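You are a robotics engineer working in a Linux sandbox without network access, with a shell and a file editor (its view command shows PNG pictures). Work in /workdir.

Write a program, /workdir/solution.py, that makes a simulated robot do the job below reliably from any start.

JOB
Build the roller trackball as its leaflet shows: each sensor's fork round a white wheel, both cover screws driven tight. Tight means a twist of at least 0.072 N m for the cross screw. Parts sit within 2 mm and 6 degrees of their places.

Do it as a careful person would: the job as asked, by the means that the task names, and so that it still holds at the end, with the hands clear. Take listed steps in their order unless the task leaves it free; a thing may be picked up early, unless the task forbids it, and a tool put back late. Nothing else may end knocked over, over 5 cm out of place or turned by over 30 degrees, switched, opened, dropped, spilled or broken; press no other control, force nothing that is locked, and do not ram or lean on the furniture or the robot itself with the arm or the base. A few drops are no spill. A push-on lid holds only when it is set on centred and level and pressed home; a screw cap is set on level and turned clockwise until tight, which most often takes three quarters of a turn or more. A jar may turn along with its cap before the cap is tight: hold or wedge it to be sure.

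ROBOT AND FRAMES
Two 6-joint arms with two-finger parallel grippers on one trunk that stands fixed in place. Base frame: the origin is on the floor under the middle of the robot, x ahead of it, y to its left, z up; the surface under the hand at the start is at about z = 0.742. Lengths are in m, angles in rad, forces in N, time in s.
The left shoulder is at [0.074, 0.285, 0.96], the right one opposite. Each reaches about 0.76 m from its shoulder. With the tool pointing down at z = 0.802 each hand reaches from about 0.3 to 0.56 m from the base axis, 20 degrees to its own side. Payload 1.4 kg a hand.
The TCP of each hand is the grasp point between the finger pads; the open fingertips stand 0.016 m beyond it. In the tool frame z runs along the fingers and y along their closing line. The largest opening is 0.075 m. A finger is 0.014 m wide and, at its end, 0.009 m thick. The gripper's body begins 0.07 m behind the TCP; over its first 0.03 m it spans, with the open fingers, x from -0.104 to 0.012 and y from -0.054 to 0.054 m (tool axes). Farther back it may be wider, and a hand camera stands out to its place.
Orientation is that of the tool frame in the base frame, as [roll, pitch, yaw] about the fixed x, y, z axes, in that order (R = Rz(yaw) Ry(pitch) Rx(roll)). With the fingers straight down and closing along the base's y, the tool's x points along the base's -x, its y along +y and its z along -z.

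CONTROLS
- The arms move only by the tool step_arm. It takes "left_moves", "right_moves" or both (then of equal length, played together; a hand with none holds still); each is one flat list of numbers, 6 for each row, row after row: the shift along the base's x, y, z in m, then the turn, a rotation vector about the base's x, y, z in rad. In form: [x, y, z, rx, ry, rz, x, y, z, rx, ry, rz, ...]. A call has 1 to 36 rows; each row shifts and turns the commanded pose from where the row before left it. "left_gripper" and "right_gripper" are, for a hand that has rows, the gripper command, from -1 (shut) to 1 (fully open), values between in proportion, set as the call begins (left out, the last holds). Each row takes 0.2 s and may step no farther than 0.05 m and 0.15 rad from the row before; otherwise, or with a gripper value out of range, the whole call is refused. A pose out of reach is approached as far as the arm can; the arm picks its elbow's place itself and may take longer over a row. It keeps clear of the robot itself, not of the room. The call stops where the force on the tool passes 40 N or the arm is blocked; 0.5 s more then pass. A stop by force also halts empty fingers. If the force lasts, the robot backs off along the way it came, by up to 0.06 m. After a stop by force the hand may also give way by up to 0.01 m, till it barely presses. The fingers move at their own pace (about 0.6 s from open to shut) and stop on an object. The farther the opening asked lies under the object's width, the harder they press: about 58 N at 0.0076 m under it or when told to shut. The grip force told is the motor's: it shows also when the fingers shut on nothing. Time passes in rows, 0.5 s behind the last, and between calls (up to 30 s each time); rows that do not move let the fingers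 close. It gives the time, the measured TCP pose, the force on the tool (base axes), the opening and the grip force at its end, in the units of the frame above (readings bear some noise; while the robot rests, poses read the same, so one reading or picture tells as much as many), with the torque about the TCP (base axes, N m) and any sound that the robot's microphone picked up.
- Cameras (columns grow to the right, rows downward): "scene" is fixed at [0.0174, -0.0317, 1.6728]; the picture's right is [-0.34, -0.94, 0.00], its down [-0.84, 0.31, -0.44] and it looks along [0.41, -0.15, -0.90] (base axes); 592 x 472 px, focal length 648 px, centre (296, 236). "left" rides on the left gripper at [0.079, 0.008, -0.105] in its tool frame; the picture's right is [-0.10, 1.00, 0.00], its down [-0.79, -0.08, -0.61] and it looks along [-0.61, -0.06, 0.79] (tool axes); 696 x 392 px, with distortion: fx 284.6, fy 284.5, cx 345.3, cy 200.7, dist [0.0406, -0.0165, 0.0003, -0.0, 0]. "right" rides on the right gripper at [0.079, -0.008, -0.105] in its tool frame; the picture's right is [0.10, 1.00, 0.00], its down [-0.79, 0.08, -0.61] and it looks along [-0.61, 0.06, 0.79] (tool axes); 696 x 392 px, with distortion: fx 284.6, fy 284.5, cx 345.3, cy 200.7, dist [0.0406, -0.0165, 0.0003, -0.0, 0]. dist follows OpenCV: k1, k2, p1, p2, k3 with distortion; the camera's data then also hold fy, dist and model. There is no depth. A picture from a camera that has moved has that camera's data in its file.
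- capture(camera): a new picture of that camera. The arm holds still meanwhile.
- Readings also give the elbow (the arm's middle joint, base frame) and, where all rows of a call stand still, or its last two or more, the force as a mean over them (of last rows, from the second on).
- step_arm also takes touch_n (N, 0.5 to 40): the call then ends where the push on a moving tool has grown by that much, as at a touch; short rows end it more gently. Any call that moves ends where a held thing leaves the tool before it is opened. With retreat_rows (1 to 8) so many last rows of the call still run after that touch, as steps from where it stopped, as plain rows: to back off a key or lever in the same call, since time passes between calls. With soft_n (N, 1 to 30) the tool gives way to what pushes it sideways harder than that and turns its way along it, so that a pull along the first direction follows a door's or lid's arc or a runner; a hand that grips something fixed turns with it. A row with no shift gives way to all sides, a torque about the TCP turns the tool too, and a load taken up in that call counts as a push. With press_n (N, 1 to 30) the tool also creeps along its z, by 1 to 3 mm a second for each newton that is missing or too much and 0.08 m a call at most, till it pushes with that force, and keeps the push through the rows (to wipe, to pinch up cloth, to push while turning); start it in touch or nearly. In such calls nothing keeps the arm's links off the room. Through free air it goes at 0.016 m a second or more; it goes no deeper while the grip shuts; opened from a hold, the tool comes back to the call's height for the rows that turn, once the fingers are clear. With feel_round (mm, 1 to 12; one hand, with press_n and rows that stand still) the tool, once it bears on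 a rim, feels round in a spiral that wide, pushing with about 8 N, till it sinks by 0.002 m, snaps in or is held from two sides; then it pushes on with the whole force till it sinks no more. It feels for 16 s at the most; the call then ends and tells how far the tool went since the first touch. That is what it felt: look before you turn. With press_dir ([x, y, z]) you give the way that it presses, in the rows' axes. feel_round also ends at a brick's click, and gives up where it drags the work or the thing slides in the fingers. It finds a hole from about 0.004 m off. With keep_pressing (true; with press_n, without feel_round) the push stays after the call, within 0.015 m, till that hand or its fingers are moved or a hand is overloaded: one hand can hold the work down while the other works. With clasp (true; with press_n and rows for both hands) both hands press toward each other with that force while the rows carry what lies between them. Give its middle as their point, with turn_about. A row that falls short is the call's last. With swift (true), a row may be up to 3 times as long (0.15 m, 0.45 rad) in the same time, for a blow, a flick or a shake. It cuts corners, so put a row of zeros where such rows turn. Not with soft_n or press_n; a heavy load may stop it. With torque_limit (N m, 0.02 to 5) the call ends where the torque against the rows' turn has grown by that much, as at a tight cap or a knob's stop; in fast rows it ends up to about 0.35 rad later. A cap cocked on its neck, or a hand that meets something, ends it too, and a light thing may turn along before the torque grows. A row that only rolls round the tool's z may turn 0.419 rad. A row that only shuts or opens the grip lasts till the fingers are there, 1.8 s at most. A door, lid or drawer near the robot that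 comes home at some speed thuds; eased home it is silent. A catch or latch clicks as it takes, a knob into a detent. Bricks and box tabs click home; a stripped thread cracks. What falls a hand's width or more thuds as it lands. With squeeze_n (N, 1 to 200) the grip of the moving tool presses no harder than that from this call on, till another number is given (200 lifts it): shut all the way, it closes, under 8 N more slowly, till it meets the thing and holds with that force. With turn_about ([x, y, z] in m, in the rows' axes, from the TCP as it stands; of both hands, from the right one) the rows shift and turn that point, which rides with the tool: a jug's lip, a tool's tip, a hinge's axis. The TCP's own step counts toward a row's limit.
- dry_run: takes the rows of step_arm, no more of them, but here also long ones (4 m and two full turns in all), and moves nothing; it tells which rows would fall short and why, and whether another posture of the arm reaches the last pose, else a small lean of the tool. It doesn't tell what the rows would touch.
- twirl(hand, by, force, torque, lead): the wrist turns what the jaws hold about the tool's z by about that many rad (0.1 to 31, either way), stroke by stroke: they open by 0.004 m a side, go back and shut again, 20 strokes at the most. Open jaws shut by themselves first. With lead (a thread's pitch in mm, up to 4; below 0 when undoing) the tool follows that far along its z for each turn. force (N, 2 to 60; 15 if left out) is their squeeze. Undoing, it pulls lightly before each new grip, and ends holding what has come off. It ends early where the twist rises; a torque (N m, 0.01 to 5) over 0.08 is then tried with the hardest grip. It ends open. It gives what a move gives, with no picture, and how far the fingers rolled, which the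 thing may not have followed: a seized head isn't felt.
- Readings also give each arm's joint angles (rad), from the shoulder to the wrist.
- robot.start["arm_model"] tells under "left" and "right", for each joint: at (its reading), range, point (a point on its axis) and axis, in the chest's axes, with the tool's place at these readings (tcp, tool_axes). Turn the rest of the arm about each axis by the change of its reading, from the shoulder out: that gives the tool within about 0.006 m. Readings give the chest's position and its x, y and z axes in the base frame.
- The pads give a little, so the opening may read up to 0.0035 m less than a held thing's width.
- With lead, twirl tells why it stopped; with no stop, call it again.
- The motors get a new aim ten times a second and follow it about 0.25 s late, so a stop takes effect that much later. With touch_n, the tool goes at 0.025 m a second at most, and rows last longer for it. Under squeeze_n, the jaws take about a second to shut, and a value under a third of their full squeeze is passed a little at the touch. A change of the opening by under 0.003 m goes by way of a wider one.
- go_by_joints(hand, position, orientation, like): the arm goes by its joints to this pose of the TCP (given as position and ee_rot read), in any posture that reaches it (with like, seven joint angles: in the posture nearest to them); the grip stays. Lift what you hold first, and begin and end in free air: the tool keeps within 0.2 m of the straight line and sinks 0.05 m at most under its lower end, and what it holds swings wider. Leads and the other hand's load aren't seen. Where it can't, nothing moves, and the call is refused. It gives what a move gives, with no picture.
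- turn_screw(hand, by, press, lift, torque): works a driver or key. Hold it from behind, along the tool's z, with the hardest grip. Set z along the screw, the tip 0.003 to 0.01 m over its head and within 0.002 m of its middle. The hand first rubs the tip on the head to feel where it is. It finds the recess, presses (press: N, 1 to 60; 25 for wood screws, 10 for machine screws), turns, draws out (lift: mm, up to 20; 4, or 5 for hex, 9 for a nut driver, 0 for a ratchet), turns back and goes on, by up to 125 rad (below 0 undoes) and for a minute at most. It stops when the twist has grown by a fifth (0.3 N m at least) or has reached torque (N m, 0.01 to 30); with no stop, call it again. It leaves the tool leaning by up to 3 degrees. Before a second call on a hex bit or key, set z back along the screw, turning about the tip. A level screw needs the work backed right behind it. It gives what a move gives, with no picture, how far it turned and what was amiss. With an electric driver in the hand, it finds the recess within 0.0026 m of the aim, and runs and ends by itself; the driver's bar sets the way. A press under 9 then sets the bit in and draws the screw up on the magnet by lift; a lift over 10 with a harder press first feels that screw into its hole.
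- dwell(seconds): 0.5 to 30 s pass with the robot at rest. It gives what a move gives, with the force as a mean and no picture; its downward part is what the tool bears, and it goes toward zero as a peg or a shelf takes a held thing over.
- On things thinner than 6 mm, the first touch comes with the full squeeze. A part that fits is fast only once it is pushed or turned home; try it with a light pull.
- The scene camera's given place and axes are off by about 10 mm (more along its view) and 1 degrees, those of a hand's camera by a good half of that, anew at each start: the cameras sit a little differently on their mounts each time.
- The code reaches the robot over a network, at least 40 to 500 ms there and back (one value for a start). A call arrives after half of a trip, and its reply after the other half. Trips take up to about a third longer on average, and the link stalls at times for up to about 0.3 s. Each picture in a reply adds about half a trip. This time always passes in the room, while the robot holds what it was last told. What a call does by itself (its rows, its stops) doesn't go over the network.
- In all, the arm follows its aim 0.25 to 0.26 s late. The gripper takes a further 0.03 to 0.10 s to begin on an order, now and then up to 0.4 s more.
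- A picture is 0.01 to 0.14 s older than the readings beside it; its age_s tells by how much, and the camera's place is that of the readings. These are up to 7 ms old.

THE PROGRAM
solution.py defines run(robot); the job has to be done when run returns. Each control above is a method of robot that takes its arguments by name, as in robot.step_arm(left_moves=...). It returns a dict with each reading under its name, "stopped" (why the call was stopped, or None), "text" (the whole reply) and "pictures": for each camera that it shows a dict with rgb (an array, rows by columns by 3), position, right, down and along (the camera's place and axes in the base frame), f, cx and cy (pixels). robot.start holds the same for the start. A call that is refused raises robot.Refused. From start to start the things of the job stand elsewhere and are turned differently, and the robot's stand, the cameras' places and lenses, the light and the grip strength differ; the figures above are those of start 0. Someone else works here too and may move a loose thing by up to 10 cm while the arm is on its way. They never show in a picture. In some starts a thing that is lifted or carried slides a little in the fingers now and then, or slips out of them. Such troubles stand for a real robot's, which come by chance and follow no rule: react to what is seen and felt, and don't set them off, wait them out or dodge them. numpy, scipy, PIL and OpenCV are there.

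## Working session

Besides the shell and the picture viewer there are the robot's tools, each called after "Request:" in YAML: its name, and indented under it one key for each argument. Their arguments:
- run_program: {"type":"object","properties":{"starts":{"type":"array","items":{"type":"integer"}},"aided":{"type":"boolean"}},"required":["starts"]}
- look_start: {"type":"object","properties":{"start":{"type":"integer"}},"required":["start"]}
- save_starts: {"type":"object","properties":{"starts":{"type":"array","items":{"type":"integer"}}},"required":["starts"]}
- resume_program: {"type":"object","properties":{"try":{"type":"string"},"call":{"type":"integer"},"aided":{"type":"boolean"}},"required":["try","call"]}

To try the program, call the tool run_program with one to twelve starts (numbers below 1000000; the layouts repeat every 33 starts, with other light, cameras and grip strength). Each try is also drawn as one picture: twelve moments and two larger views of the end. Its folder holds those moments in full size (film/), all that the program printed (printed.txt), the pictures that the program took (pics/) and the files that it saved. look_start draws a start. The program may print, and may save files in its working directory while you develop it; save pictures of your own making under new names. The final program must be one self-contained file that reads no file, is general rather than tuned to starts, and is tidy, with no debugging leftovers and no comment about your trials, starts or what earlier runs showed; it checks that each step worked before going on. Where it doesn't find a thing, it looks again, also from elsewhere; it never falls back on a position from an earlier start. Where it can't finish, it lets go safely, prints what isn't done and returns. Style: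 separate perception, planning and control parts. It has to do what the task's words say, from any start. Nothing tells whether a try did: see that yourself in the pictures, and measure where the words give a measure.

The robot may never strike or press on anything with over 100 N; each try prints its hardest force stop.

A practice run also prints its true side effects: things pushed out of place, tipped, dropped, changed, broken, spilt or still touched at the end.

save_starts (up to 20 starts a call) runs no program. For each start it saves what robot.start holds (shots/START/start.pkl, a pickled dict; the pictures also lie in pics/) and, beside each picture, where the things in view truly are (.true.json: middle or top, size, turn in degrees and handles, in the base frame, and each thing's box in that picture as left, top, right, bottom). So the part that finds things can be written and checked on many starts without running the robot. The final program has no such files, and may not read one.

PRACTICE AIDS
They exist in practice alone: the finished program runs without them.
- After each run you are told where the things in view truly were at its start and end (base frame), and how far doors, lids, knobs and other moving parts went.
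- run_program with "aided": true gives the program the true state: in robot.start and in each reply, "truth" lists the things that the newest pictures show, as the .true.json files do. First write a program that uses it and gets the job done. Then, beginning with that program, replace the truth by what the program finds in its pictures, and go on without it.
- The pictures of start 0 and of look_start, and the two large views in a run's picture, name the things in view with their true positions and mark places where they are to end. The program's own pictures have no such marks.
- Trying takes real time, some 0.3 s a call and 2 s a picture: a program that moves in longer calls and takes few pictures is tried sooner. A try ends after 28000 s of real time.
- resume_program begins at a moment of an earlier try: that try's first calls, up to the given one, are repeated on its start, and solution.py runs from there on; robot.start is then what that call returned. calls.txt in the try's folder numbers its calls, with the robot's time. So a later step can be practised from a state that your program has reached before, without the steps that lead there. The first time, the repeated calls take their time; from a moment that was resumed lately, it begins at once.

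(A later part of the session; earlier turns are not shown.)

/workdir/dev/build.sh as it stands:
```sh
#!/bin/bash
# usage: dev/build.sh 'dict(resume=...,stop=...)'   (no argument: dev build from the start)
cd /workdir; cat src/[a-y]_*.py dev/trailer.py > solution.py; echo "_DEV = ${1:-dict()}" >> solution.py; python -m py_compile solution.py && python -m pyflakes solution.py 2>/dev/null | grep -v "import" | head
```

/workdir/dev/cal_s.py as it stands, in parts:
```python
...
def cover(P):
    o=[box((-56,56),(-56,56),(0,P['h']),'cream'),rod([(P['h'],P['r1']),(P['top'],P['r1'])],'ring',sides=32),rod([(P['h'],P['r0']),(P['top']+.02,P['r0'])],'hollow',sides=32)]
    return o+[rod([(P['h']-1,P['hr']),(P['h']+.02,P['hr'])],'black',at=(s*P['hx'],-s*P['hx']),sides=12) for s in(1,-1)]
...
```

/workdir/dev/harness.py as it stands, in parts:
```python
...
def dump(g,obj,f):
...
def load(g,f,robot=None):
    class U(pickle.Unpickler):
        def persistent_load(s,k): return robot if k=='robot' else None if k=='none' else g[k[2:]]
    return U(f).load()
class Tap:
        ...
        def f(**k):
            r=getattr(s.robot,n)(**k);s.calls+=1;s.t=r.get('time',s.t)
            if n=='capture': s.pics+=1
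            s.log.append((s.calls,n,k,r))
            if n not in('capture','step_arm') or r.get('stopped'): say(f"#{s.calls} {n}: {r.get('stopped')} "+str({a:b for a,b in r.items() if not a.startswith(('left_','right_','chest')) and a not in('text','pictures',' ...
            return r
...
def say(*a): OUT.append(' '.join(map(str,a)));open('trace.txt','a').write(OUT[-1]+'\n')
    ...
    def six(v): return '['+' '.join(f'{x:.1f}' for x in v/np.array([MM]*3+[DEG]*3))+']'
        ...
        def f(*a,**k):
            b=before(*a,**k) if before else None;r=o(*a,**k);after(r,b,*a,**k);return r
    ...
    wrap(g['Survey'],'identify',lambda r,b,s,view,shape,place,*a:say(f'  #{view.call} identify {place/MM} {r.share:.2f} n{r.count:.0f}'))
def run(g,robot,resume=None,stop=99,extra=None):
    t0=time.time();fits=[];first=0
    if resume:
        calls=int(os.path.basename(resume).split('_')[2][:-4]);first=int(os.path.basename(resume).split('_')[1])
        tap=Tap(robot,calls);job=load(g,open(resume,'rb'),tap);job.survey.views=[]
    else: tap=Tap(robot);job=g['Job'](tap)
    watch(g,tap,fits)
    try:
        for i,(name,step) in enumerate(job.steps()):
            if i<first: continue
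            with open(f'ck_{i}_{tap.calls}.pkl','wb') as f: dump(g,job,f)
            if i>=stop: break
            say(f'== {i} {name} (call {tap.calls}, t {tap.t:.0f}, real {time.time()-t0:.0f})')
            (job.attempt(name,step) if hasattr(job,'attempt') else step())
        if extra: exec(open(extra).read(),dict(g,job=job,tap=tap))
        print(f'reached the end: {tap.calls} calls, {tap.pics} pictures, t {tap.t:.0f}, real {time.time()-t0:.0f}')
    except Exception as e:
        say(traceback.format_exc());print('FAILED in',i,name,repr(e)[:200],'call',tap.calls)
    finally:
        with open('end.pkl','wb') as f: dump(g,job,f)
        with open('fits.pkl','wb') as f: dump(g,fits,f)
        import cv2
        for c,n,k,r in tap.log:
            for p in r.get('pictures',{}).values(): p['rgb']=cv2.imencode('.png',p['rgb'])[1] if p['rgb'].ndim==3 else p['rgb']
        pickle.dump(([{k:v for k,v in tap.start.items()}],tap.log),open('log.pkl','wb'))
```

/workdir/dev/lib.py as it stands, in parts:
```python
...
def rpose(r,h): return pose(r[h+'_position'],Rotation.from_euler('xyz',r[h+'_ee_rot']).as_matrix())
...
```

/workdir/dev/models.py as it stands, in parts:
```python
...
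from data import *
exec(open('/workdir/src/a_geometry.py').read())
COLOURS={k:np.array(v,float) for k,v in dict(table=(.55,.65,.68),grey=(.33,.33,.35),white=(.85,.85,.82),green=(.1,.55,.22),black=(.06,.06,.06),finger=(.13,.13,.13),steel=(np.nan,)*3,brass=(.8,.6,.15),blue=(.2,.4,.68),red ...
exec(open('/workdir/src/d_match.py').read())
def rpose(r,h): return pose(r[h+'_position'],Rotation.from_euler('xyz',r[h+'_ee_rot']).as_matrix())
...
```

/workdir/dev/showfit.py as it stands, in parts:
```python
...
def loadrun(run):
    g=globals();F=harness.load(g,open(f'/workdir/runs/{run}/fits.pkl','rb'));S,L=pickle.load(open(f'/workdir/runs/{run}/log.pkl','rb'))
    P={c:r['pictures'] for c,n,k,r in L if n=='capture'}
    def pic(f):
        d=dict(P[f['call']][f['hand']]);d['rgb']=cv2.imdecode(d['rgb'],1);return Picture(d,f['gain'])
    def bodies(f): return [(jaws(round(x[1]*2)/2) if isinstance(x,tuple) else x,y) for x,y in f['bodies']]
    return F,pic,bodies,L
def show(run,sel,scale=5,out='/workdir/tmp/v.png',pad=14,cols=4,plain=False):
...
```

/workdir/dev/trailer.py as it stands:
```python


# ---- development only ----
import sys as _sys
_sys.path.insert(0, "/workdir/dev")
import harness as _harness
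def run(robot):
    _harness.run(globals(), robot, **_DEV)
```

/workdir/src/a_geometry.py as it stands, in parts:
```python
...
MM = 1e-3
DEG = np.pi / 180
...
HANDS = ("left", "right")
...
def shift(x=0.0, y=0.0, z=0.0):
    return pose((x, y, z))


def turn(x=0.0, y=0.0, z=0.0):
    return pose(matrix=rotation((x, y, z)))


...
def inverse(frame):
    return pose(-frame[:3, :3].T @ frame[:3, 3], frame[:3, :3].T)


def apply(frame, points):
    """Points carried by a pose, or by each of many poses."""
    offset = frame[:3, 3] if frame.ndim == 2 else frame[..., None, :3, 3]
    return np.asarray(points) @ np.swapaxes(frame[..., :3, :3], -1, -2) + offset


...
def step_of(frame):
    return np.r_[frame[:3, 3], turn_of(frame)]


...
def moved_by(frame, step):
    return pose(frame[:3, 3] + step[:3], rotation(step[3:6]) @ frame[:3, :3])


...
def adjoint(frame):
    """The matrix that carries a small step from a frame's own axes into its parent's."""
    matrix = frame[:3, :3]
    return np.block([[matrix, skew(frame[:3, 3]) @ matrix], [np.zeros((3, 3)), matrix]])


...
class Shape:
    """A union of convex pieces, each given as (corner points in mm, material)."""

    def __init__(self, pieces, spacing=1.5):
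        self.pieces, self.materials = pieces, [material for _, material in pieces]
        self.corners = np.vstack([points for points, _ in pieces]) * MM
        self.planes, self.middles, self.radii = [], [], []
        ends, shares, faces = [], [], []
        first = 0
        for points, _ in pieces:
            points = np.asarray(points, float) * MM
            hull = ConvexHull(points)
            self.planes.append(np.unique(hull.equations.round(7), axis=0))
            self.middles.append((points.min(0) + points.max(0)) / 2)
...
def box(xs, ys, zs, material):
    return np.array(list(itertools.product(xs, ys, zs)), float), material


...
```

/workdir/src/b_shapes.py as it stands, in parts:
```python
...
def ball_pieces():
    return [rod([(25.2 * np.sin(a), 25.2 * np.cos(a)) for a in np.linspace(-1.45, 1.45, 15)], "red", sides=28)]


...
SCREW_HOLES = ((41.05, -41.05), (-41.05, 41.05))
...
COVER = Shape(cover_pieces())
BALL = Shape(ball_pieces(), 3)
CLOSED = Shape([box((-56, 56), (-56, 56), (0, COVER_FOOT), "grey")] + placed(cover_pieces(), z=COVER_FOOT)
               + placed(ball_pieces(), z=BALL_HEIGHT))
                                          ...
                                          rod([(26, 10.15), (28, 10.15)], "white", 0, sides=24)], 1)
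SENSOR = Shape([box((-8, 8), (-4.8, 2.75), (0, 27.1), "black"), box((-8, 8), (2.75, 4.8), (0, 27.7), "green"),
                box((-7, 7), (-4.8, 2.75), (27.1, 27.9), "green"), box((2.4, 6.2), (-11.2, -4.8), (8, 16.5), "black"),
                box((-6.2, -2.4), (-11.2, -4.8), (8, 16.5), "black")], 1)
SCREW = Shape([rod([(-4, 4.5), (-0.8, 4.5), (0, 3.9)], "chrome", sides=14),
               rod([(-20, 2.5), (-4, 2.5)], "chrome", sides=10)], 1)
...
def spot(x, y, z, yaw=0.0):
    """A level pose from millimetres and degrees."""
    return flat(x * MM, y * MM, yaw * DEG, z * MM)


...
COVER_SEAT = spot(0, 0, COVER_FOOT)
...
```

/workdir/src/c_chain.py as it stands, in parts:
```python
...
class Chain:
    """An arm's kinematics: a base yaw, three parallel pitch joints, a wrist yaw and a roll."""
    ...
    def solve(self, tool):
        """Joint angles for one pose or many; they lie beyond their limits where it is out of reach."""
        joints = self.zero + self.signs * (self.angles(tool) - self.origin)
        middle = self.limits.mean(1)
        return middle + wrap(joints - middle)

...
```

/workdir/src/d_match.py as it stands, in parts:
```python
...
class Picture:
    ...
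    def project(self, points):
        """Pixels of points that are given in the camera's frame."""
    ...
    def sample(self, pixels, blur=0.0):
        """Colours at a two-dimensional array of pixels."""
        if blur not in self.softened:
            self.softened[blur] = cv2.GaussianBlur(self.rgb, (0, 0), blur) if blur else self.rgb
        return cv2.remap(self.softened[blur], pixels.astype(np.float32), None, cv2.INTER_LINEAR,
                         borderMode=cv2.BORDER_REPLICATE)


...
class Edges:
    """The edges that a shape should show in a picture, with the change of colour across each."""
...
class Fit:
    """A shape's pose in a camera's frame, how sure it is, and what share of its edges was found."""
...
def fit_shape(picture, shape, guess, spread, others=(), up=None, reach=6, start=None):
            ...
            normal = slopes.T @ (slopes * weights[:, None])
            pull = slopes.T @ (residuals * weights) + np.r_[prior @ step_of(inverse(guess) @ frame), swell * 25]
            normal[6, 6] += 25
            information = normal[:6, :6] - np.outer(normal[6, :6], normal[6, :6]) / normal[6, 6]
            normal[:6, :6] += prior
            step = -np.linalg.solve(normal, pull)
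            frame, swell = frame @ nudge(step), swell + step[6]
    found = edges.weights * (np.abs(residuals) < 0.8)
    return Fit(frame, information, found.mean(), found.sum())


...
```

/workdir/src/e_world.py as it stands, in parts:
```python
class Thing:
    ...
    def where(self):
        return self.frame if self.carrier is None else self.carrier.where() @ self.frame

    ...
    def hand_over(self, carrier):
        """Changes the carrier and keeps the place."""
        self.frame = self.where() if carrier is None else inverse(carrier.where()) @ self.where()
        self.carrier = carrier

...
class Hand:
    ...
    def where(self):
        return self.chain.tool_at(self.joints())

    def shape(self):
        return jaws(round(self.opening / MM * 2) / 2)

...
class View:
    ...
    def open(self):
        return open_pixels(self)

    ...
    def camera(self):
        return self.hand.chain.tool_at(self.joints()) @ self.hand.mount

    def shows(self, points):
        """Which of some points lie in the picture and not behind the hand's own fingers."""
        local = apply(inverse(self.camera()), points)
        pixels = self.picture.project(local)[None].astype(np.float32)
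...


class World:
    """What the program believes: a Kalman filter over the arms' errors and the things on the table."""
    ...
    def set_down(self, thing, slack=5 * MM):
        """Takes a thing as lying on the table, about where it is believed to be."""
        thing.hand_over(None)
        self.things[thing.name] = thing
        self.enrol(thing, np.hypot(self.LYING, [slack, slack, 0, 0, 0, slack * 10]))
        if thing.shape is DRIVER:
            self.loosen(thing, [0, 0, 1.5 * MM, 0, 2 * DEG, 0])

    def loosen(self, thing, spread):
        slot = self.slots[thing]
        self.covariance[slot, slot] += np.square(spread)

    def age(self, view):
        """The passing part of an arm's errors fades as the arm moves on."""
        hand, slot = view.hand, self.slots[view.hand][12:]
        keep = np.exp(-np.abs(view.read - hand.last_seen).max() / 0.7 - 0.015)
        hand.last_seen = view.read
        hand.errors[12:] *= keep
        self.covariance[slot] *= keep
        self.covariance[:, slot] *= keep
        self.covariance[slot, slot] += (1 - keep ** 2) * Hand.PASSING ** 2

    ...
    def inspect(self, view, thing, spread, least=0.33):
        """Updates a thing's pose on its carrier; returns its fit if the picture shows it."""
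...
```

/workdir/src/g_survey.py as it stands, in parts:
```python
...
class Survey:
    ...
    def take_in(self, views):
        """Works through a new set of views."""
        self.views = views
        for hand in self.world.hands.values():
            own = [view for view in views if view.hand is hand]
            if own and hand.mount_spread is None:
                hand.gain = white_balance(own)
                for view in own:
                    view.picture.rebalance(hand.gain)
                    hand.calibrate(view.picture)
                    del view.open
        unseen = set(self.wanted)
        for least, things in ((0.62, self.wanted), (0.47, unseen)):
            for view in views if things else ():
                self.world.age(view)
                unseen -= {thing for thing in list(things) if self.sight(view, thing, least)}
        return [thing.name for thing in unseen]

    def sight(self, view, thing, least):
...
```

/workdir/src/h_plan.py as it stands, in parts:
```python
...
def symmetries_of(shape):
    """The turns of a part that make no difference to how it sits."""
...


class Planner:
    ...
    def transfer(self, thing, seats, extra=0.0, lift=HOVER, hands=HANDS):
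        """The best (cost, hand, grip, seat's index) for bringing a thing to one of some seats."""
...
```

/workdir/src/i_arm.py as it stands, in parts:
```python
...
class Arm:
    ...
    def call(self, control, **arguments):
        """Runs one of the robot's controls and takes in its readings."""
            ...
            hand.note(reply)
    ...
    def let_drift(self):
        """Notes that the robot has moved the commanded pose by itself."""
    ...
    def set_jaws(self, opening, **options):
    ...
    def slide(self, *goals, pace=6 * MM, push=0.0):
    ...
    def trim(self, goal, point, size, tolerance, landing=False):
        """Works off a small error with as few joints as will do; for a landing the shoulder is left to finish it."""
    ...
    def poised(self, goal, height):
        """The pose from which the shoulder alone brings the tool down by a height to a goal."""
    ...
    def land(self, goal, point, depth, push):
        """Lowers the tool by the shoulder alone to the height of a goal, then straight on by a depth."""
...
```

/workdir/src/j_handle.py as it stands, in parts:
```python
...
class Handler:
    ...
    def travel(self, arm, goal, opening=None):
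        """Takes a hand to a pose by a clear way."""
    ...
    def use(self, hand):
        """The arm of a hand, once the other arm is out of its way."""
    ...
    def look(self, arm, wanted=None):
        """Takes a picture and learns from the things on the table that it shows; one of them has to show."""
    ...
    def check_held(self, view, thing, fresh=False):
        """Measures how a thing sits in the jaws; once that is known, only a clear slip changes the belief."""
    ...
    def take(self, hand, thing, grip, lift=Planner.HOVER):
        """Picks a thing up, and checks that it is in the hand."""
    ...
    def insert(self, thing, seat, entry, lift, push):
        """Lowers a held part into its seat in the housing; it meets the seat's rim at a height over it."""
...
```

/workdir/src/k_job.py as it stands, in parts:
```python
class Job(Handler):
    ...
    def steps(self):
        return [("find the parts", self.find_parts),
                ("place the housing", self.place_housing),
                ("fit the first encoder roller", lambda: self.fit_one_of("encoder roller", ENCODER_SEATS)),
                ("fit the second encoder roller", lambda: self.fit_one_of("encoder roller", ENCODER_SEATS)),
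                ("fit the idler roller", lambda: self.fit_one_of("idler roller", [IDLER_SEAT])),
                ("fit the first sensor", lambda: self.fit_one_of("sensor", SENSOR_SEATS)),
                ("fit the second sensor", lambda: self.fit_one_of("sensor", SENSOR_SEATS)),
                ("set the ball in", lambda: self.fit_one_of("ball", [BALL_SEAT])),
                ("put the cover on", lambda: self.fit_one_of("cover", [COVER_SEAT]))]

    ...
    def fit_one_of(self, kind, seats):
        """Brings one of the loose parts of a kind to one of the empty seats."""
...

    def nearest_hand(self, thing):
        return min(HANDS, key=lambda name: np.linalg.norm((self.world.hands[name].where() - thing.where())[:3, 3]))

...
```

View /workdir/tmp/v.png

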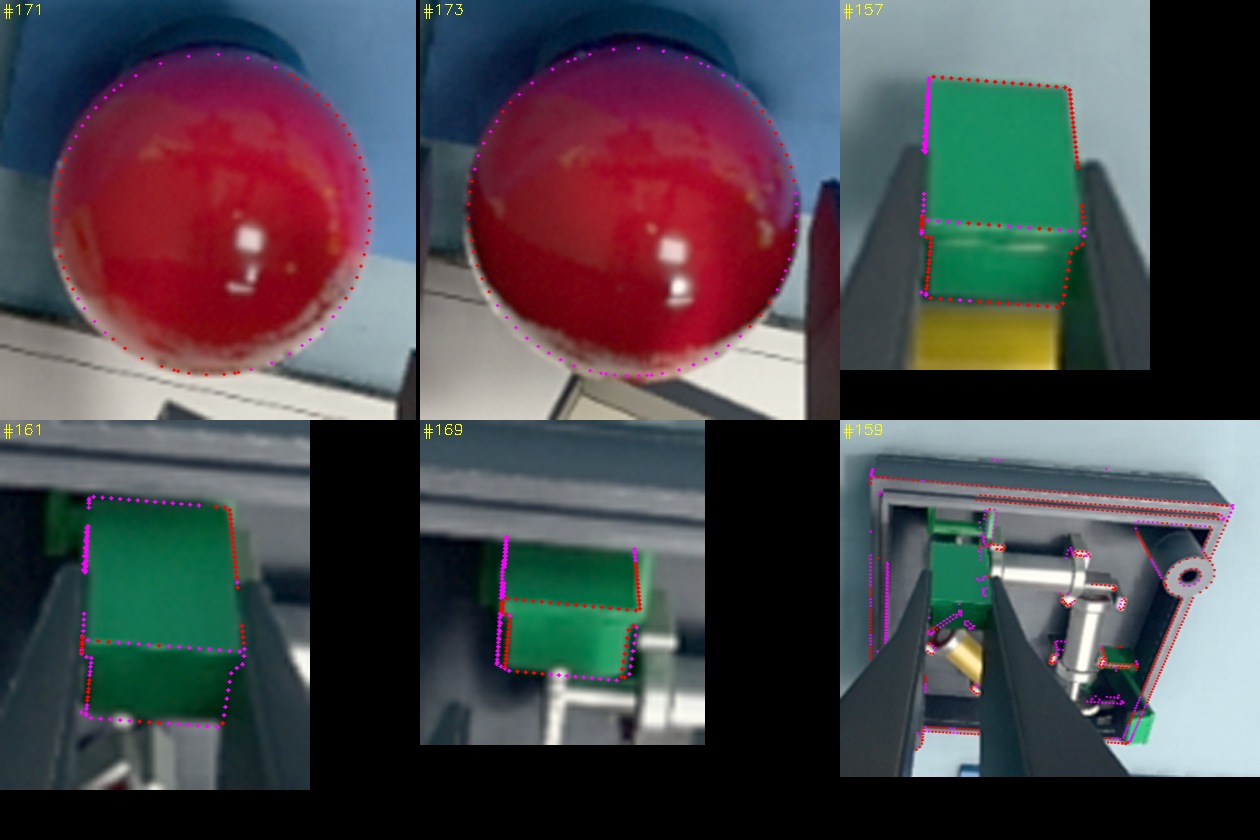

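```bash
cd /workdir; OMP_NUM_THREADS=1 python - <<'EOF'
import sys;sys.path.insert(0,'/workdir/dev')
from showfit import *
ims=[]
for run,c in(('015_start4',115),('015_start4',123),('015_start4',153),('016_start4',157),('015_start4',151),('015_start4',149)):
    F,pic,bodies,L=loadrun(run);f=[f for f in F if f['call']==c and f['name'].startswith('sensor')][0];p=pic(f)
    px=p.project(apply(f['frame'],f['shape'].corners));m=(px.min(0)+px.max(0))/2;x,y=(m-[22,27]).astype(int)
    im=cv2.resize((255*np.clip(p.rgb[y:y+54,x:x+44,::-1],0,1)**.5).astype(np.uint8),None,fx=9,fy=9,interpolation=cv2.INTER_CUBIC)
    e=Edges(p,f['shape'],f['frame'],bodies(f),f['up'])
    for q in e.pixels[::2]: cv2.circle(im,tuple(np.rint(((q-[x,y]+.5)*9-.5)*16).astype(int)),16,(0,0,255),-1,cv2.LINE_AA,4)
    ims.append(im)
cv2.imwrite('tmp/v.png',np.vstack([np.hstack(ims[:3]),np.hstack(ims[3:])]))
EOF
```

```text
(no output)
```

View /workdir/tmp/v.png

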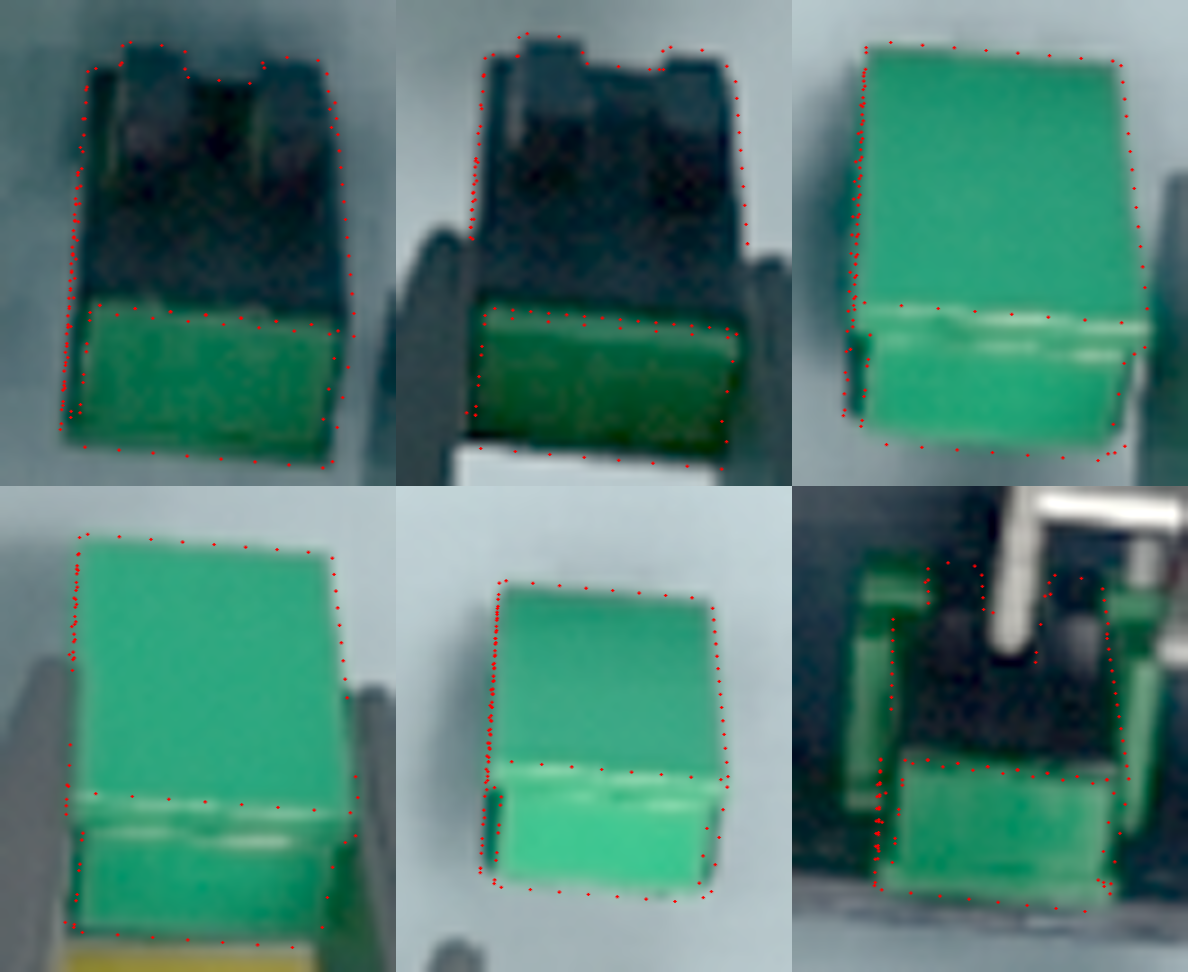

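```bash
cd /workdir; cat > dev/ed.py <<'EOF'
def sub(f,a,b,n=1):
    f='/workdir/src/'+f if '/' not in f else f
    s=open(f).read();assert s.count(a)==n,(f,a,s.count(a));open(f,'w').write(s.replace(a,b))
def between(f,a,b,new):
    f='/workdir/src/'+f if '/' not in f else f
    s=open(f).read();i=s.index(a);j=s.index(b,i) if b else len(s);open(f,'w').write(s[:i]+new+s[j:])
def app(f,new): open('/workdir/src/'+f,'a').write(new)
EOF
python - <<'EOF'
import sys;sys.path.insert(0,'/workdir/dev')
from ed import *
sub('a_geometry.py','''    """A union of convex pieces, each given as (corner points in mm, material)."""

    def __init__(self, pieces, spacing=1.5):
        self.pieces, self.materials = pieces, [material for _, material in pieces]
''','''    """A union of convex pieces, each (corner points in mm, material); clarity is how well its edges tend to show."""

    def __init__(self, pieces, spacing=1.5, clarity=1.0):
        self.pieces, self.materials, self.clarity = pieces, [material for _, material in pieces], clarity
''')
sub('b_shapes.py',"BALL = Shape(ball_pieces(), 3)","BALL = Shape(ball_pieces(), 3, 0.5)")
between('b_shapes.py',"SENSOR = Shape(","SCREW = Shape",'''SENSOR = Shape([box((-7.8, 7.8), (-4.7, 2.75), (0, 27.1), "black"), box((-7.8, 7.8), (2.75, 4.7), (0, 27.6), "green"),
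                box((-7, 7), (-4.7, 2.75), (27.1, 27.8), "green"), box((2.4, 6.2), (-11, -4.7), (8, 16.5), "black"),
                box((-6.2, -2.4), (-11, -4.7), (8, 16.5), "black")], 1, 0.8)
''')
sub('d_match.py',"return Fit(frame, information, found.mean(), found.sum())","return Fit(frame, information, found.mean() / shape.clarity, found.sum())")
sub('e_world.py','''            self.loosen(thing, [0, 0, 1.5 * MM, 0, 2 * DEG, 0])
''','''            self.loosen(thing, [0, 0, 1.5 * MM, 0, 2 * DEG, 0])
        if thing.shape is BALL:
            self.loosen(thing, [0, 0, 3 * MM, 0, 0, 0])
''')
sub('e_world.py','''    def age(self, view):''','''    def turn_over(self, thing, angle):
        """Turns the frame of a thing on the table about its upright axis, and its uncertainty with it."""
        slot, back = self.slots[thing], adjoint(turn(z=-angle))
        thing.frame = thing.frame @ turn(z=angle)
        self.covariance[slot] = back @ self.covariance[slot]
        self.covariance[:, slot] = self.covariance[:, slot] @ back.T

    def age(self, view):''')
sub('g_survey.py','''        return [thing.name for thing in unseen]
''','''        for cover in self.wanted:
            if cover.shape is COVER and cover not in unseen and self.hole_shade(cover, np.pi / 2) < self.hole_shade(cover, 0):
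                self.world.turn_over(cover, np.pi / 2)
        return [thing.name for thing in unseen]

    def hole_shade(self, cover, angle):
        """How light the views are where the cover's holes would be, were it turned by an angle."""
        holes = apply(cover.where() @ turn(z=angle), np.c_[SCREW_HOLES, (23.1, 23.1)] * MM)
        around = np.array(list(itertools.product(np.arange(-3, 3.1) * MM, np.arange(-3, 3.1) * MM, [0])))
        shades = [view.picture.sample(view.picture.project(apply(inverse(view.camera()), hole + around * scale))[None]).mean(-1)
                  for view in self.views for hole in holes[view.shows(holes)] for scale in (1, 3)]
        return np.median([near.min() / np.median(wide) for near, wide in zip(shades[::2], shades[1::2])] or [1])
''')
sub('k_job.py','''("put the cover on", lambda: self.fit_one_of("cover", [COVER_SEAT]))]''','''("put the cover on", self.close)]''')
sub('k_job.py','''    def nearest_hand(self''','''    def close(self):
        """Puts the cover on; from then on the housing and all that is in it count as one thing."""
        self.fit_one_of("cover", [COVER_SEAT])
        housing = self.things["housing"]
        self.survey.wanted.remove(self.things["cover"])
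        for part in [part for part in self.things.values() if part.carrier is housing]:
            del self.things[part.name]
        housing.shape = CLOSED

    def nearest_hand(self''')
sub('/workdir/dev/harness.py',"def run(g,robot,resume=None,stop=99,extra=None):","def run(g,robot,resume=None,stop=99,extra=None,skip=()):")
sub('/workdir/dev/harness.py',"            if i<first: continue\n","            if i<first or i in skip: continue\n")
sub('/workdir/dev/harness.py',"        if extra: exec(","        else:\n            with open(f'ck_{i+1}_{tap.calls}.pkl','wb') as f: dump(g,job,f)\n        if extra: exec(")
EOF
cat > tmp/x_screw.py <<'EOF'
housing=job.things['housing']
for k,hole in enumerate(SCREW_HOLES):
    part=job.things[f'screw {k+1}'];turns=np.array(symmetries_of(SCREW));seat=spot(*hole,64.8)
    plan=lambda:job.planner.transfer(part,housing.where()@seat@spot(0,0,-6)@turns,lift=.035)
    _,hand,grip,_=plan();job.take(hand,part,grip);arm=job.use(hand);seat=seat@turns[plan()[3]]
    goal=lambda h:shift(z=h)@housing.where()@seat@inverse(part.frame)
    rel=lambda:six(step_of(inverse(housing.where()@seat)@part.where()))
    job.travel(arm,goal(.03));job.check_held(job.look(arm,housing),part)
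    tip=apply(part.frame,[0,0,-.02])
    arm.slide(goal(8*MM),arm.poised(goal(0),3.5*MM));job.check_held(job.look(arm,housing),part)
    arm.trim(goal(0),tip,.005,.25*MM,landing=True);arm.land(goal(0),tip,4*MM,1.);say('landed',rel())
    job.look(arm,housing);say('seen',rel())
    arm.slide(shift(z=-6*MM)@arm.hand.where(),pace=2*MM,push=3.);say('pushed',rel())
    job.look(arm,housing);say('seen',rel())
    if k==1:
        r=arm.call('twirl',hand=arm.name,by=6.3,force=10,lead=0.8);say(r['text']);arm.let_drift();say('twirled',rel())
    else: arm.set_jaws(grip.opening)
    part.hand_over(housing)
    arm.slide(shift(z=14*MM)@arm.hand.where(),shift(z=35*MM)@arm.hand.where())
    v=job.look(arm,housing);job.world.inspect(v,part,job.IN_SEAT*2,0.1);say('after',rel())
EOF
OMP_NUM_THREADS=1 python tmp/t14.py; cat tmp/t11.py
```

```text
0 4 8 12 16 20 24 28 32 {'left': <lib.Arm object at 0x7fc996ddd7b0>, 'right': <lib.Arm object at 0x7fc996dc4eb0>}
import sys;sys.path.insert(0,'/workdir/dev')
from lib import *
import time
ims=[]
for s in map(int,sys.argv[1:]):
    L=pickle.load(open(f'/workdir/runs/013_start{s}/log.pkl','rb'));st=L[0]['start'];W=World(st);V=[];t0=time.time()
    for l in L:
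        if l['kind']=='pic': h=W.hands[l['h']];h.read=l['q'];V.append(View(h,Picture(l['pic'])))
    for n,h in W.hands.items(): h.read=h.chain.solve(flat(.25,.42*(1 if n=='left' else -1),0,.98)@turn(y=np.pi))
    S=Survey(W);print(s,'missing',S.take_in(V),time.time()-t0)
    T=truths(s)
    for t in W.things.values(): print(t.name,t.frame[:2,3]/MM,round(yaw_of(t.frame)/DEG,1),[(np.array(u['centre'][:2])/MM,u['yaw']) for u in T if u['name'].endswith(t.name)])
    print('green',np.array(S.blobs(GREEN,.022,(50,800)))[:,:2]/MM,[u['centre'][:2] for u in T if 'sensor' in u['name']])
    print('red',np.array(S.blobs(RED,.03,(1100,3200)))[:,:2]/MM,[u['centre'][:2] for u in T if 'red ball' in u['name']])
    S.chart();print(time.time()-t0)
    im=np.dstack([S.bare*150,np.clip(S.heights*1000,0,255),(S.heights>0)*120]).astype(np.uint8)
    for u in T: cv2.circle(im,tuple(int(c) for c in CHART.cells(np.array(u['centre']))[::-1]),2,(255,255,255),-1)
    ims.append(im[::-1,::-1].copy())
mont(ims,'/workdir/tmp/a.png',3,1.1)
```

```bash
cd /workdir; sed -i 's|^    print(.green.,np.array|    c=W.things["cover"];print("shade",S.hole_shade(c,0),S.hole_shade(c,np.pi/2))\n&|' tmp/t11.py; ls runs | grep 013; OMP_NUM_THREADS=1 python tmp/t11.py $(ls runs | grep 013 | sed 's/.*start//' | head -4) 2>&1 | grep -E "shade|cover|missing|Error|line"; dev/build.sh 'dict(skip=range(2,8),extra="/workdir/tmp/x_screw.py")'
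```

```text
013_start0
013_start11
013_start16
0 missing [] 18.51429057121277
cover [ 260.33 -283.79] 77.5 [(array([ 275., -279.]), -102.0)]
shade 0.14556763 0.9948676
11 missing [] 27.08104395866394
cover [ 396.02 -175.52] 89.8 [(array([ 393., -175.]), -90.0)]
shade 0.15415588 0.99390924
16 missing [] 22.902002573013306
cover [ 321.62 -187.73] 93.7 [(array([ 320., -191.]), -87.0)]
shade 0.14763562 0.9960613
```

Request:
run_program:
  starts: [4]

```text
start 4: the program ran to its end; ended at 167 s after 63 calls; force stops 0; side effects: tb screw0 is still touched; picture: runs/017_start4/film.png
truly, at the start (base frame, m): trackball housing middle [0.375, -0.088, 0.762], turned 4.0 degrees; encoder roller middle [0.512, 0.114, 0.76], turned -86.0 degrees; encoder roller middle [0.515, 0.063, 0.76], turned -86.0 degrees; brass idler roller middle [0.513, 0.012, 0.76], turned -86.0 degrees; optical fork sensor middle [0.269, -0.303, 0.756], turned 30.0 degrees; optical fork sensor middle [0.515, -0.226, 0.756], turned 1.0 degrees; red ball middle [0.554, -0.054, 0.775], turned 94.0 degrees; trackball cover middle [0.381, -0.235, 0.757], turned -92.0 degrees; cross screw middle [0.488, -0.037, 0.758], turned 94.0 degrees; cross screw middle [0.491, -0.078, 0.758], turned 94.0 degrees; red plug middle [0.303, 0.181, 0.748], turned -90.0 degrees; green plug middle [0.258, 0.181, 0.748], turned -90.0 degrees; blue plug middle [0.348, 0.181, 0.748], turned -90.0 degrees; white trackball middle [0.311, -0.368, 0.76], turned 123.0 degrees; yellow plug middle [0.393, 0.181, 0.748], turned -90.0 degrees; yellow parts tray middle [0.311, -0.368, 0.75], turned 123.0 degrees
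truly, at the end (base frame, m): trackball housing middle [0.375, -0.088, 0.762], turned 4.0 degrees; encoder roller middle [0.512, 0.114, 0.76], turned -86.0 degrees; encoder roller middle [0.515, 0.063, 0.76], turned -86.0 degrees; brass idler roller middle [0.513, 0.012, 0.76], turned -86.0 degrees; optical fork sensor middle [0.269, -0.303, 0.756], turned 30.0 degrees; optical fork sensor middle [0.515, -0.226, 0.756], turned 1.0 degrees; red ball middle [0.554, -0.054, 0.775], turned 94.0 degrees; trackball cover middle [0.375, -0.088, 0.779], turned 4.0 degrees; cross screw middle [0.489, -0.037, 0.795], turned 93.0 degrees; cross screw middle [0.492, -0.078, 0.758], turned 94.0 degrees; roller rest middle [0.524, 0.022, 0.751], turned -86.0 degrees; blue screwdriver middle [0.332, 0.034, 0.757], turned 12.0 degrees; trackball leaflet middle [0.726, -0.109, 0.875], turned -88.0 degrees; yellow plug middle [0.393, 0.181, 0.748], turned -90.0 degrees; blue plug middle [0.348, 0.181, 0.748], turned -90.0 degrees; red plug middle [0.303, 0.181, 0.748], turned -90.0 degrees
FAILED in 8 put the cover on Trouble('the screw 1 does not sit in the hand as expected') call 63
```

```bash
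cd /workdir; awk '/== 8/,0' runs/017_start4/trace.txt | grep -v driver | head -70; OMP_NUM_THREADS=1 python - <<'EOF'
import sys;sys.path.insert(0,'/workdir/dev')
from showfit import *
F,pic,bodies,L=loadrun('017_start4')
print([(f['call'],f['name']) for f in F if f['call']>27 and f['name'][:5] in('cover','screw','housi')])
EOF
```

```text
== 8 put the cover on (call 27, t 75, real 79)
  take cover right tool z [-0.0, -0.0, -1.0] x [0.02, 1.0, -0.0]
  #28 r move22 err [0.7 2.0 1.4 0.3 -0.4 0.3] at [ 381.4 -234.4  817.7]
  #29 obs cover ok 0.70 n433 [0.4 -1.0 -0.6 -0.2 -0.3 -0.0]
  #30 r move9 err [0.0 -1.0 0.2 -0.1 -0.2 -0.3] at [ 380.9 -237.1  781.5]
  #31 obs cover ok 0.72 n427 [0.7 0.0 -0.3 -0.1 -0.1 -0.0]
  #32 jaws 0 -> 56.6 51.1N
  #33 r move9 err [-0.8 -0.7 -1.8 0.0 0.3 -0.1] at [ 380.4 -237.1  815. ]
  #34 held cover 0.55 n322 | 0.55 n321 -> [0.2 -0.1 -0.0 0.3 0.0 -0.0]
  #35 r move19 err [-0.2 0.8 -1.1 -0.0 0.1 0.3] at [373.4 -88.6 857.9]
  #36 obs rest ok 0.78 n324 [-0.2 -0.2 -0.6 -0.1 0.1 0.0]
  #36 obs housing ok 0.75 n346 [0.4 0.3 -0.3 -0.0 -0.1 0.0]
  #36 held cover 0.63 n370 | 0.63 n368
  #37 r move10 err [-1.4 -0.2 -1.6 -0.0 0.3 -0.1] at [373.6 -88.9 809.1]
  #38 obs housing ok 0.70 n162 [-0.4 0.7 1.0 0.1 -0.0 0.1]
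  #38 held cover 0.65 n379 | 0.66 n383
  #39 r move1 err [-0.1 0.8 0.1 0.0 -0.1 -0.1] at [374.1 -88.5 808.5]
  #40 r move1 err [0.4 -0.8 -0.0 -0.1 -0.0 -0.1] at [374.8 -89.8 808.4]
  #41 r move1 err [0.6 -0.7 -0.1 -0.2 -0.1 -0.1] at [375.  -89.9 808.4]
  #42 r move1 err [0.3 -0.2 -0.2 -0.1 -0.1 0.1] at [374.6 -89.5 808.4]
  #43 r move1 err [-0.0 0.2 -0.1 -0.1 -0.1 -0.0] at [374.4 -89.  808.3]
  #44 r move10 push err [-0.4 -0.3 -0.1 -0.0 0.0 0.1] at [373.6 -89.5 803.4]
  #45 r move2 push err [0.5 -0.5 0.0 0.1 0.0 -0.2] at [374.1 -90.  803. ]
  release cover at [0.4 -0.5 20.7 0.2 -0.2 -0.1]
  #46 jaws 0.0678 -> 68.1 0.2N
  #47 r move9 err [0.9 0.1 -1.4 -0.1 0.1 0.1] at [375.  -89.7 836.8]
  #48 obs housing ok 0.92 n132 [0.2 0.3 0.1 -0.0 -0.0 0.0]
  #48 ins cover ok 0.73 n414 [-0.1 -0.3 -0.9 0.3 0.2 0.0]
  take screw 1 right tool z [-0.0, -0.0, -1.0] x [-0.56, 0.83, 0.0]
  #49 r move14 err [1.0 0.1 0.7 0.0 -0.2 0.1] at [488.5 -37.3 812.5]
  #50 obs housing ok 0.70 n566 [-0.3 -0.6 -0.8 -0.2 0.1 -0.0]
  #50 obs rest ok 0.76 n471 [-0.7 -0.0 0.8 0.2 0.1 0.0]
  #50 ins screw 1 ok 0.66 n45 [-0.3 -0.0 -0.2 -0.2 0.1 0.2]
  #51 r move9 err [0.3 -0.7 2.7 -0.1 -0.2 -0.1] at [487.3 -38.  779.3]
  #52 obs housing ok 0.66 n453 [-1.3 -1.2 -1.0 -0.2 0.4 -0.1]
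  #52 obs rest ok 0.74 n448 [-0.6 0.2 1.1 0.1 0.1 0.0]
  #52 ins screw 1 ok 0.67 n40 [-0.0 -0.1 0.2 0.5 0.1 -0.2]
  #53 r move1 err [3.3 1.0 5.1 0.1 -0.5 -0.0] at [490.1 -36.4 781.9]
  #54 r move1 err [3.3 1.0 5.0 0.1 -0.6 -0.0] at [490.1 -36.4 781.8]
  #55 r move1 err [3.3 1.1 5.0 0.1 -0.7 -0.0] at [490.1 -36.3 781.8]
  #56 r move1 err [-1.5 -1.3 0.0 -0.3 0.5 0.0] at [485.2 -38.8 776.8]
  #57 r move1 err [-1.4 -1.2 0.0 -0.3 0.3 -0.0] at [485.4 -38.7 776.9]
  #58 r move1 err [-1.4 -0.8 0.0 -0.3 0.3 0.1] at [485.4 -38.3 777. ]
  #59 r move1 err [-1.2 -1.2 -0.1 -0.3 0.3 -0.0] at [485.7 -38.6 776.9]
  #60 r move1 err [-1.3 -0.9 -0.1 -0.2 0.3 0.1] at [485.5 -38.4 776.9]
  #61 jaws 0 -> 7.9 50.6N
  #62 r move9 err [0.9 0.5 2.2 0.2 -0.3 -0.0] at [486.6 -37.9 814.3]
Traceback (most recent call last):
  File "/workdir/dev/harness.py", line 80, in run
    if extra: exec(open(extra).read(),dict(g,job=job,tap=tap))
              ~~~~^^^^^^^^^^^^^^^^^^^^^^^^^^^^^^^^^^^^^^^^^^^^
  File "<string>", line 5, in <module>
  File "/workdir/dev/harness.py", line 36, in f
    b=before(*a,**k) if before else None;r=o(*a,**k);after(r,b,*a,**k);return r
                                           ~^^^^^^^^
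  File "solution.py", line 1634, in take
    self.check_held(arm.view(), thing, fresh=True)
    ~~~~~~~~~~~~~~~^^^^^^^^^^^^^^^^^^^^^^^^^^^^^^^
  File "/workdir/dev/harness.py", line 36, in f
    b=before(*a,**k) if before else None;r=o(*a,**k);after(r,b,*a,**k);return r
                                           ~^^^^^^^^
  File "solution.py", line 1607, in check_held
    raise Trouble(f"the {thing.name} does not sit in the hand as expected")
<run_path>.Trouble: the screw 1 does not sit in the hand as expected

[(29, 'cover'), (31, 'cover'), (34, 'cover'), (36, 'housing'), (36, 'cover'), (38, 'housing'), (38, 'cover'), (48, 'housing'), (48, 'cover'), (50, 'housing'), (50, 'screw 1'), (52, 'housing'), (52, 'screw 1')]
```

```bash
cd /workdir; cat > tmp/t20.py <<'EOF'
import sys;sys.path.insert(0,'/workdir/dev')
from lib import *
run=sys.argv[1];S,L=pickle.load(open(f'/workdir/runs/{run}/log.pkl','rb'));st=S[0];W=World(st);cmd={h:rpose(st,h) for h in HANDS};prev={h:W.hands[h].read for h in HANDS};pj=None
np.set_printoptions(precision=1,suppress=True,linewidth=200,formatter=dict(float=lambda x:f'{x:5.1f}'))
for c,n,k,r in L:
    if n!='step_arm': continue
    for h in HANDS:
        if h+'_moves' not in k: continue
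        C=W.hands[h].chain;P=[]
        for row in np.reshape(k[h+'_moves'],(-1,6)): cmd[h]=moved_by(cmd[h],row);P.append(cmd[h])
        Q=C.solve(np.array(P));q=C.solve(rpose(r,h));j=np.array(r[h+'_joint angles'])[Chain.JOINTS]
        if int(sys.argv[2])<=c<=int(sys.argv[3]): print(c,len(Q),'peak-q0',(Q[-2]-prev[h])*1e3 if len(Q)<6 else (Q[-2]-q)*1e3,'moved',(q-prev[h])*1e3 if len(Q)<6 else '','enc',((j-pj)*1e3).round().astype(int) if len(Q)<6 else '','relax',(Q[-1]-q)*1e3)
        prev[h]=q;pj=j
EOF
OMP_NUM_THREADS=1 python tmp/t20.py 017_start4 37 61;OMP_NUM_THREADS=1 python tmp/t20.py 015_start4 135 143; OMP_NUM_THREADS=1 python tmp/t20.py 015_start4 169 176
```

```text
37 13 peak-q0 [-10.7  19.2  11.8 -13.5 -11.2   8.7] moved  enc  relax [ -0.9  -8.9  -3.3  -0.6   2.9  -3.8]
39 4 peak-q0 [ -0.8  -6.3  -0.8  -1.0   0.7 -16.6] moved [  2.1  -0.7   0.4  -1.5   0.9   0.1] enc [ 2 -1  0 -2  0  0] relax [ -2.9  -5.6  -1.2   0.4  -0.3  -4.6]
40 4 peak-q0 [ -1.3  -6.3  -0.8  -1.0  17.4 -16.5] moved [ -1.7  -0.0   0.1   0.1   4.4  -2.7] enc [-2  1  0  0  3 -3] relax [  0.4  -6.3  -0.8  -1.2  -0.9  -1.7]
41 4 peak-q0 [ -1.3  -6.3  -0.8  -1.0 -17.7  -1.5] moved [ -0.5   0.3  -0.6   0.3   0.0   0.5] enc [0 0 0 0 0 0] relax [ -0.7  -6.7  -0.2  -1.3  -4.1  -1.9]
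42 4 peak-q0 [ -1.3  -6.3  -0.8  13.2 -18.5  -1.5] moved [  0.4   0.5  -0.5   0.8  -2.7  -1.6] enc [ 0  0  0  0 -3  0] relax [ -1.7  -6.9  -0.3  -0.5  -2.3   0.1]
43 4 peak-q0 [ -1.3  -6.3  -0.8  -1.0 -16.1  -1.5] moved [  1.5  -0.4   0.9  -1.4   0.5   1.5] enc [ 2 -1  0  0  0  2] relax [ -2.7  -6.0  -1.7   0.4  -2.7  -2.9]
44 15 peak-q0 [ -1.5  27.0  14.2 -17.2   1.7   0.2] moved  enc  relax [ -1.5  -5.3  -2.8  -0.5  -0.4   0.3]
45 7 peak-q0 [  1.5  39.9  22.4 -28.0   9.9  -2.9] moved  enc  relax [  1.5  -5.8  -1.6   0.1   1.7  -2.8]
46 2 peak-q0 [  1.4  -5.8  -1.6   0.1   1.7  -2.8] moved [  0.2  -0.0  -0.4   0.4   0.0   0.2] enc [0 0 0 0 0 0] relax [  1.2  -5.8  -1.1  -0.3   1.7  -3.0]
47 12 peak-q0 [ -0.9 -40.8 -10.2  11.2  -0.9   0.9] moved  enc  relax [ -0.9 -13.3   5.0  -1.7  -0.9   0.9]
49 17 peak-q0 [-10.8  26.2 -12.9  12.4  12.4  12.4] moved  enc  relax [ -1.0  -8.6   2.6  -0.5  -1.5   0.3]
51 12 peak-q0 [-10.2  34.3  10.6 -15.3 -17.2 -14.5] moved  enc  relax [ -0.4  -0.7  -4.3  -2.4  -3.5  -2.2]
53 4 peak-q0 [ -1.2  -7.8  29.0 -27.5 -16.9  14.5] moved [ -0.5   2.2 -10.7   2.4  -0.7   2.5] enc [ 0 -2 -5 -3 -2  2] relax [ -0.7 -10.0  25.3 -16.8  -2.6  -0.4]
54 4 peak-q0 [ -1.2  -8.1  37.5 -28.6 -17.7  -0.8] moved [  0.0   0.1   0.2  -0.3   0.0   0.0] enc [0 0 2 0 0 0] relax [ -1.2  -8.3  22.1 -14.3  -4.0  -0.8]
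55 4 peak-q0 [ -1.2  -8.1  37.1 -28.1 -17.7  -0.8] moved [  0.1  -2.7   5.4  -4.6  -0.2   0.1] enc [ 0  0  0 -2  0  0] relax [ -1.3  -5.4  16.5  -9.5  -3.8  -0.9]
56 4 peak-q0 [ -1.2  -7.7  38.7 -29.6 -17.2  -0.8] moved [ -0.5   2.1  17.0   0.5  -1.8  -0.7] enc [ 0  0 21 -2  0  0] relax [ -0.7  -9.8   5.9 -15.4  -1.7  -0.1]
57 4 peak-q0 [ -1.2  -8.0   2.1 -26.8 -16.8  -0.8] moved [ -0.1  -1.7   2.9  -3.2  -0.2  -0.1] enc [-2  0  0  0 -2  0] relax [ -1.1  -6.3  -0.8  -8.9  -2.9  -0.7]
58 4 peak-q0 [ -1.2  -8.0   1.7 -27.1 -16.6  -0.8] moved [  0.7   1.5  -3.4   1.9   0.0  -1.3] enc [ 2  0  0 -1  2  0] relax [ -1.9  -9.5   5.0 -13.8  -2.9   0.5]
59 4 peak-q0 [ -1.2  -8.0   2.2 -25.8  -0.3  15.0] moved [ -0.4  -0.9   1.8  -1.1   2.0   3.6] enc [-2  0  0  0  0  1] relax [ -0.8  -7.2   0.4  -9.4  -2.3  -1.0]
60 4 peak-q0 [ -1.2  -8.0   2.2 -26.0 -17.4  -0.8] moved [  0.1   0.7  -1.1   0.6  -2.0  -1.9] enc [2 0 0 0 0 0] relax [ -1.3  -8.8   3.3 -11.4  -1.7   1.2]
61 2 peak-q0 [ -1.3  -8.8   3.3 -11.4  -1.8   1.1] moved [  0.4  -2.4   4.0  -3.8   1.8   0.4] enc [0 0 0 0 0 0] relax [ -1.7  -6.3  -0.7  -7.6  -3.5   0.7]
136 5 peak-q0 [ 22.6  29.1 -29.0  21.6  43.9 -26.7] moved [ 14.3  11.7 -21.4  17.2  28.6 -15.8] enc [ 14  12 -21  15  28 -16] relax [ -1.3  -9.8   9.7 -10.8  -0.4   1.7]
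138 4 peak-q0 [ -1.6  -5.3  -0.4  -3.6  -0.7  30.2] moved [ -1.0   0.1  -0.5  -0.6  -1.5  19.0] enc [ 0  0  0  0  0 20] relax [ -0.6  -5.4   0.1  -3.0   0.8  -0.8]
139 4 peak-q0 [ -1.6  -5.3  -0.4  -3.6  -0.7  18.5] moved [ -0.1   0.1  -0.6   0.6   0.0   5.9] enc [0 0 0 0 0 7] relax [ -1.5  -5.4   0.2  -4.2  -0.7   0.5]
140 4 peak-q0 [ -1.6  -5.3  -0.4  -3.6  -0.7  13.5] moved [ -0.2   0.6  -1.0   0.5   0.0   5.8] enc [0 0 0 0 0 5] relax [ -1.4  -5.8   0.6  -4.1  -0.7  -4.5]
141 4 peak-q0 [ -1.6  -5.3  -0.4  -3.6  -0.7  -1.5] moved [ -0.5  -2.1   3.4  -2.9   1.3  -0.5] enc [-2  0  0  0  0 -2] relax [ -1.1  -3.2  -3.8  -0.7  -2.0  -1.0]
142 4 peak-q0 [ -1.6  -5.0  -0.9  -3.0 -18.5  -1.5] moved [ -1.0   1.5  -2.5   1.9  -2.1   1.0] enc [ 0  0  0  2 -1  0] relax [ -0.6  -6.4   1.6  -5.0  -0.6  -2.5]
143 4 peak-q0 [ -1.6  -5.0  -0.5  -3.0 -18.1  12.8] moved [ -0.4  -0.0  -0.4   0.6  -2.8   3.7] enc [ 0  0 -2  0 -4  5] relax [ -1.2  -4.9  -0.2  -3.7   0.5  -2.7]
169 7 peak-q0 [  7.9 -34.5  21.3 -25.2  14.0  10.0] moved  enc  relax [ -1.4 -10.5   5.4 -10.4  -0.9  -0.6]
171 4 peak-q0 [ -0.4  -4.1  -0.1 -21.8 -18.5  -0.2] moved [ -0.2  -0.6   1.0  -1.4  -1.8  -0.2] enc [0 0 0 2 0 0] relax [ -0.2  -3.5  -1.1  -4.5  -2.1  -0.0]
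172 4 peak-q0 [ -0.4  -4.1  -0.1 -20.5   0.7  25.2] moved [ -0.9   0.9  -2.2  -2.2   1.0  14.9] enc [ 0  0  0 -5  0 14] relax [  0.5  -5.0   2.1  -2.3  -0.4  -0.3]
173 4 peak-q0 [ -0.4  -4.1   0.2  -2.6 -23.0 -42.8] moved [ -0.4   0.5  -1.0   0.8  -6.3 -28.2] enc [  0   0   0   0  -5 -27] relax [ -0.0  -4.6   1.2  -3.4  -2.2  -4.1]
174 4 peak-q0 [ -0.4  -4.1   0.2  -2.6 -19.0 -20.0] moved [  0.5   0.3  -0.7   0.5  -2.7  -4.4] enc [ 0  0 -2  0 -4 -4] relax [ -1.0  -4.4   1.0  -3.1  -1.5  -4.4]
175 4 peak-q0 [ -0.4  -4.1   0.2  -2.6  -0.0 -13.8] moved [ -0.4  -0.4   0.5  -1.0   0.5   0.6] enc [0 0 0 0 0 0] relax [ -0.0  -3.7  -0.3  -1.6  -0.5  -2.8]
176 4 peak-q0 [ -0.4  -4.1   0.2  15.1  -0.0  15.9] moved [  1.2   0.6  -0.1   8.5   0.7   7.5] enc [0 0 0 8 0 9] relax [ -1.6  -4.7   0.4  -9.3  -0.7  -3.1]
```

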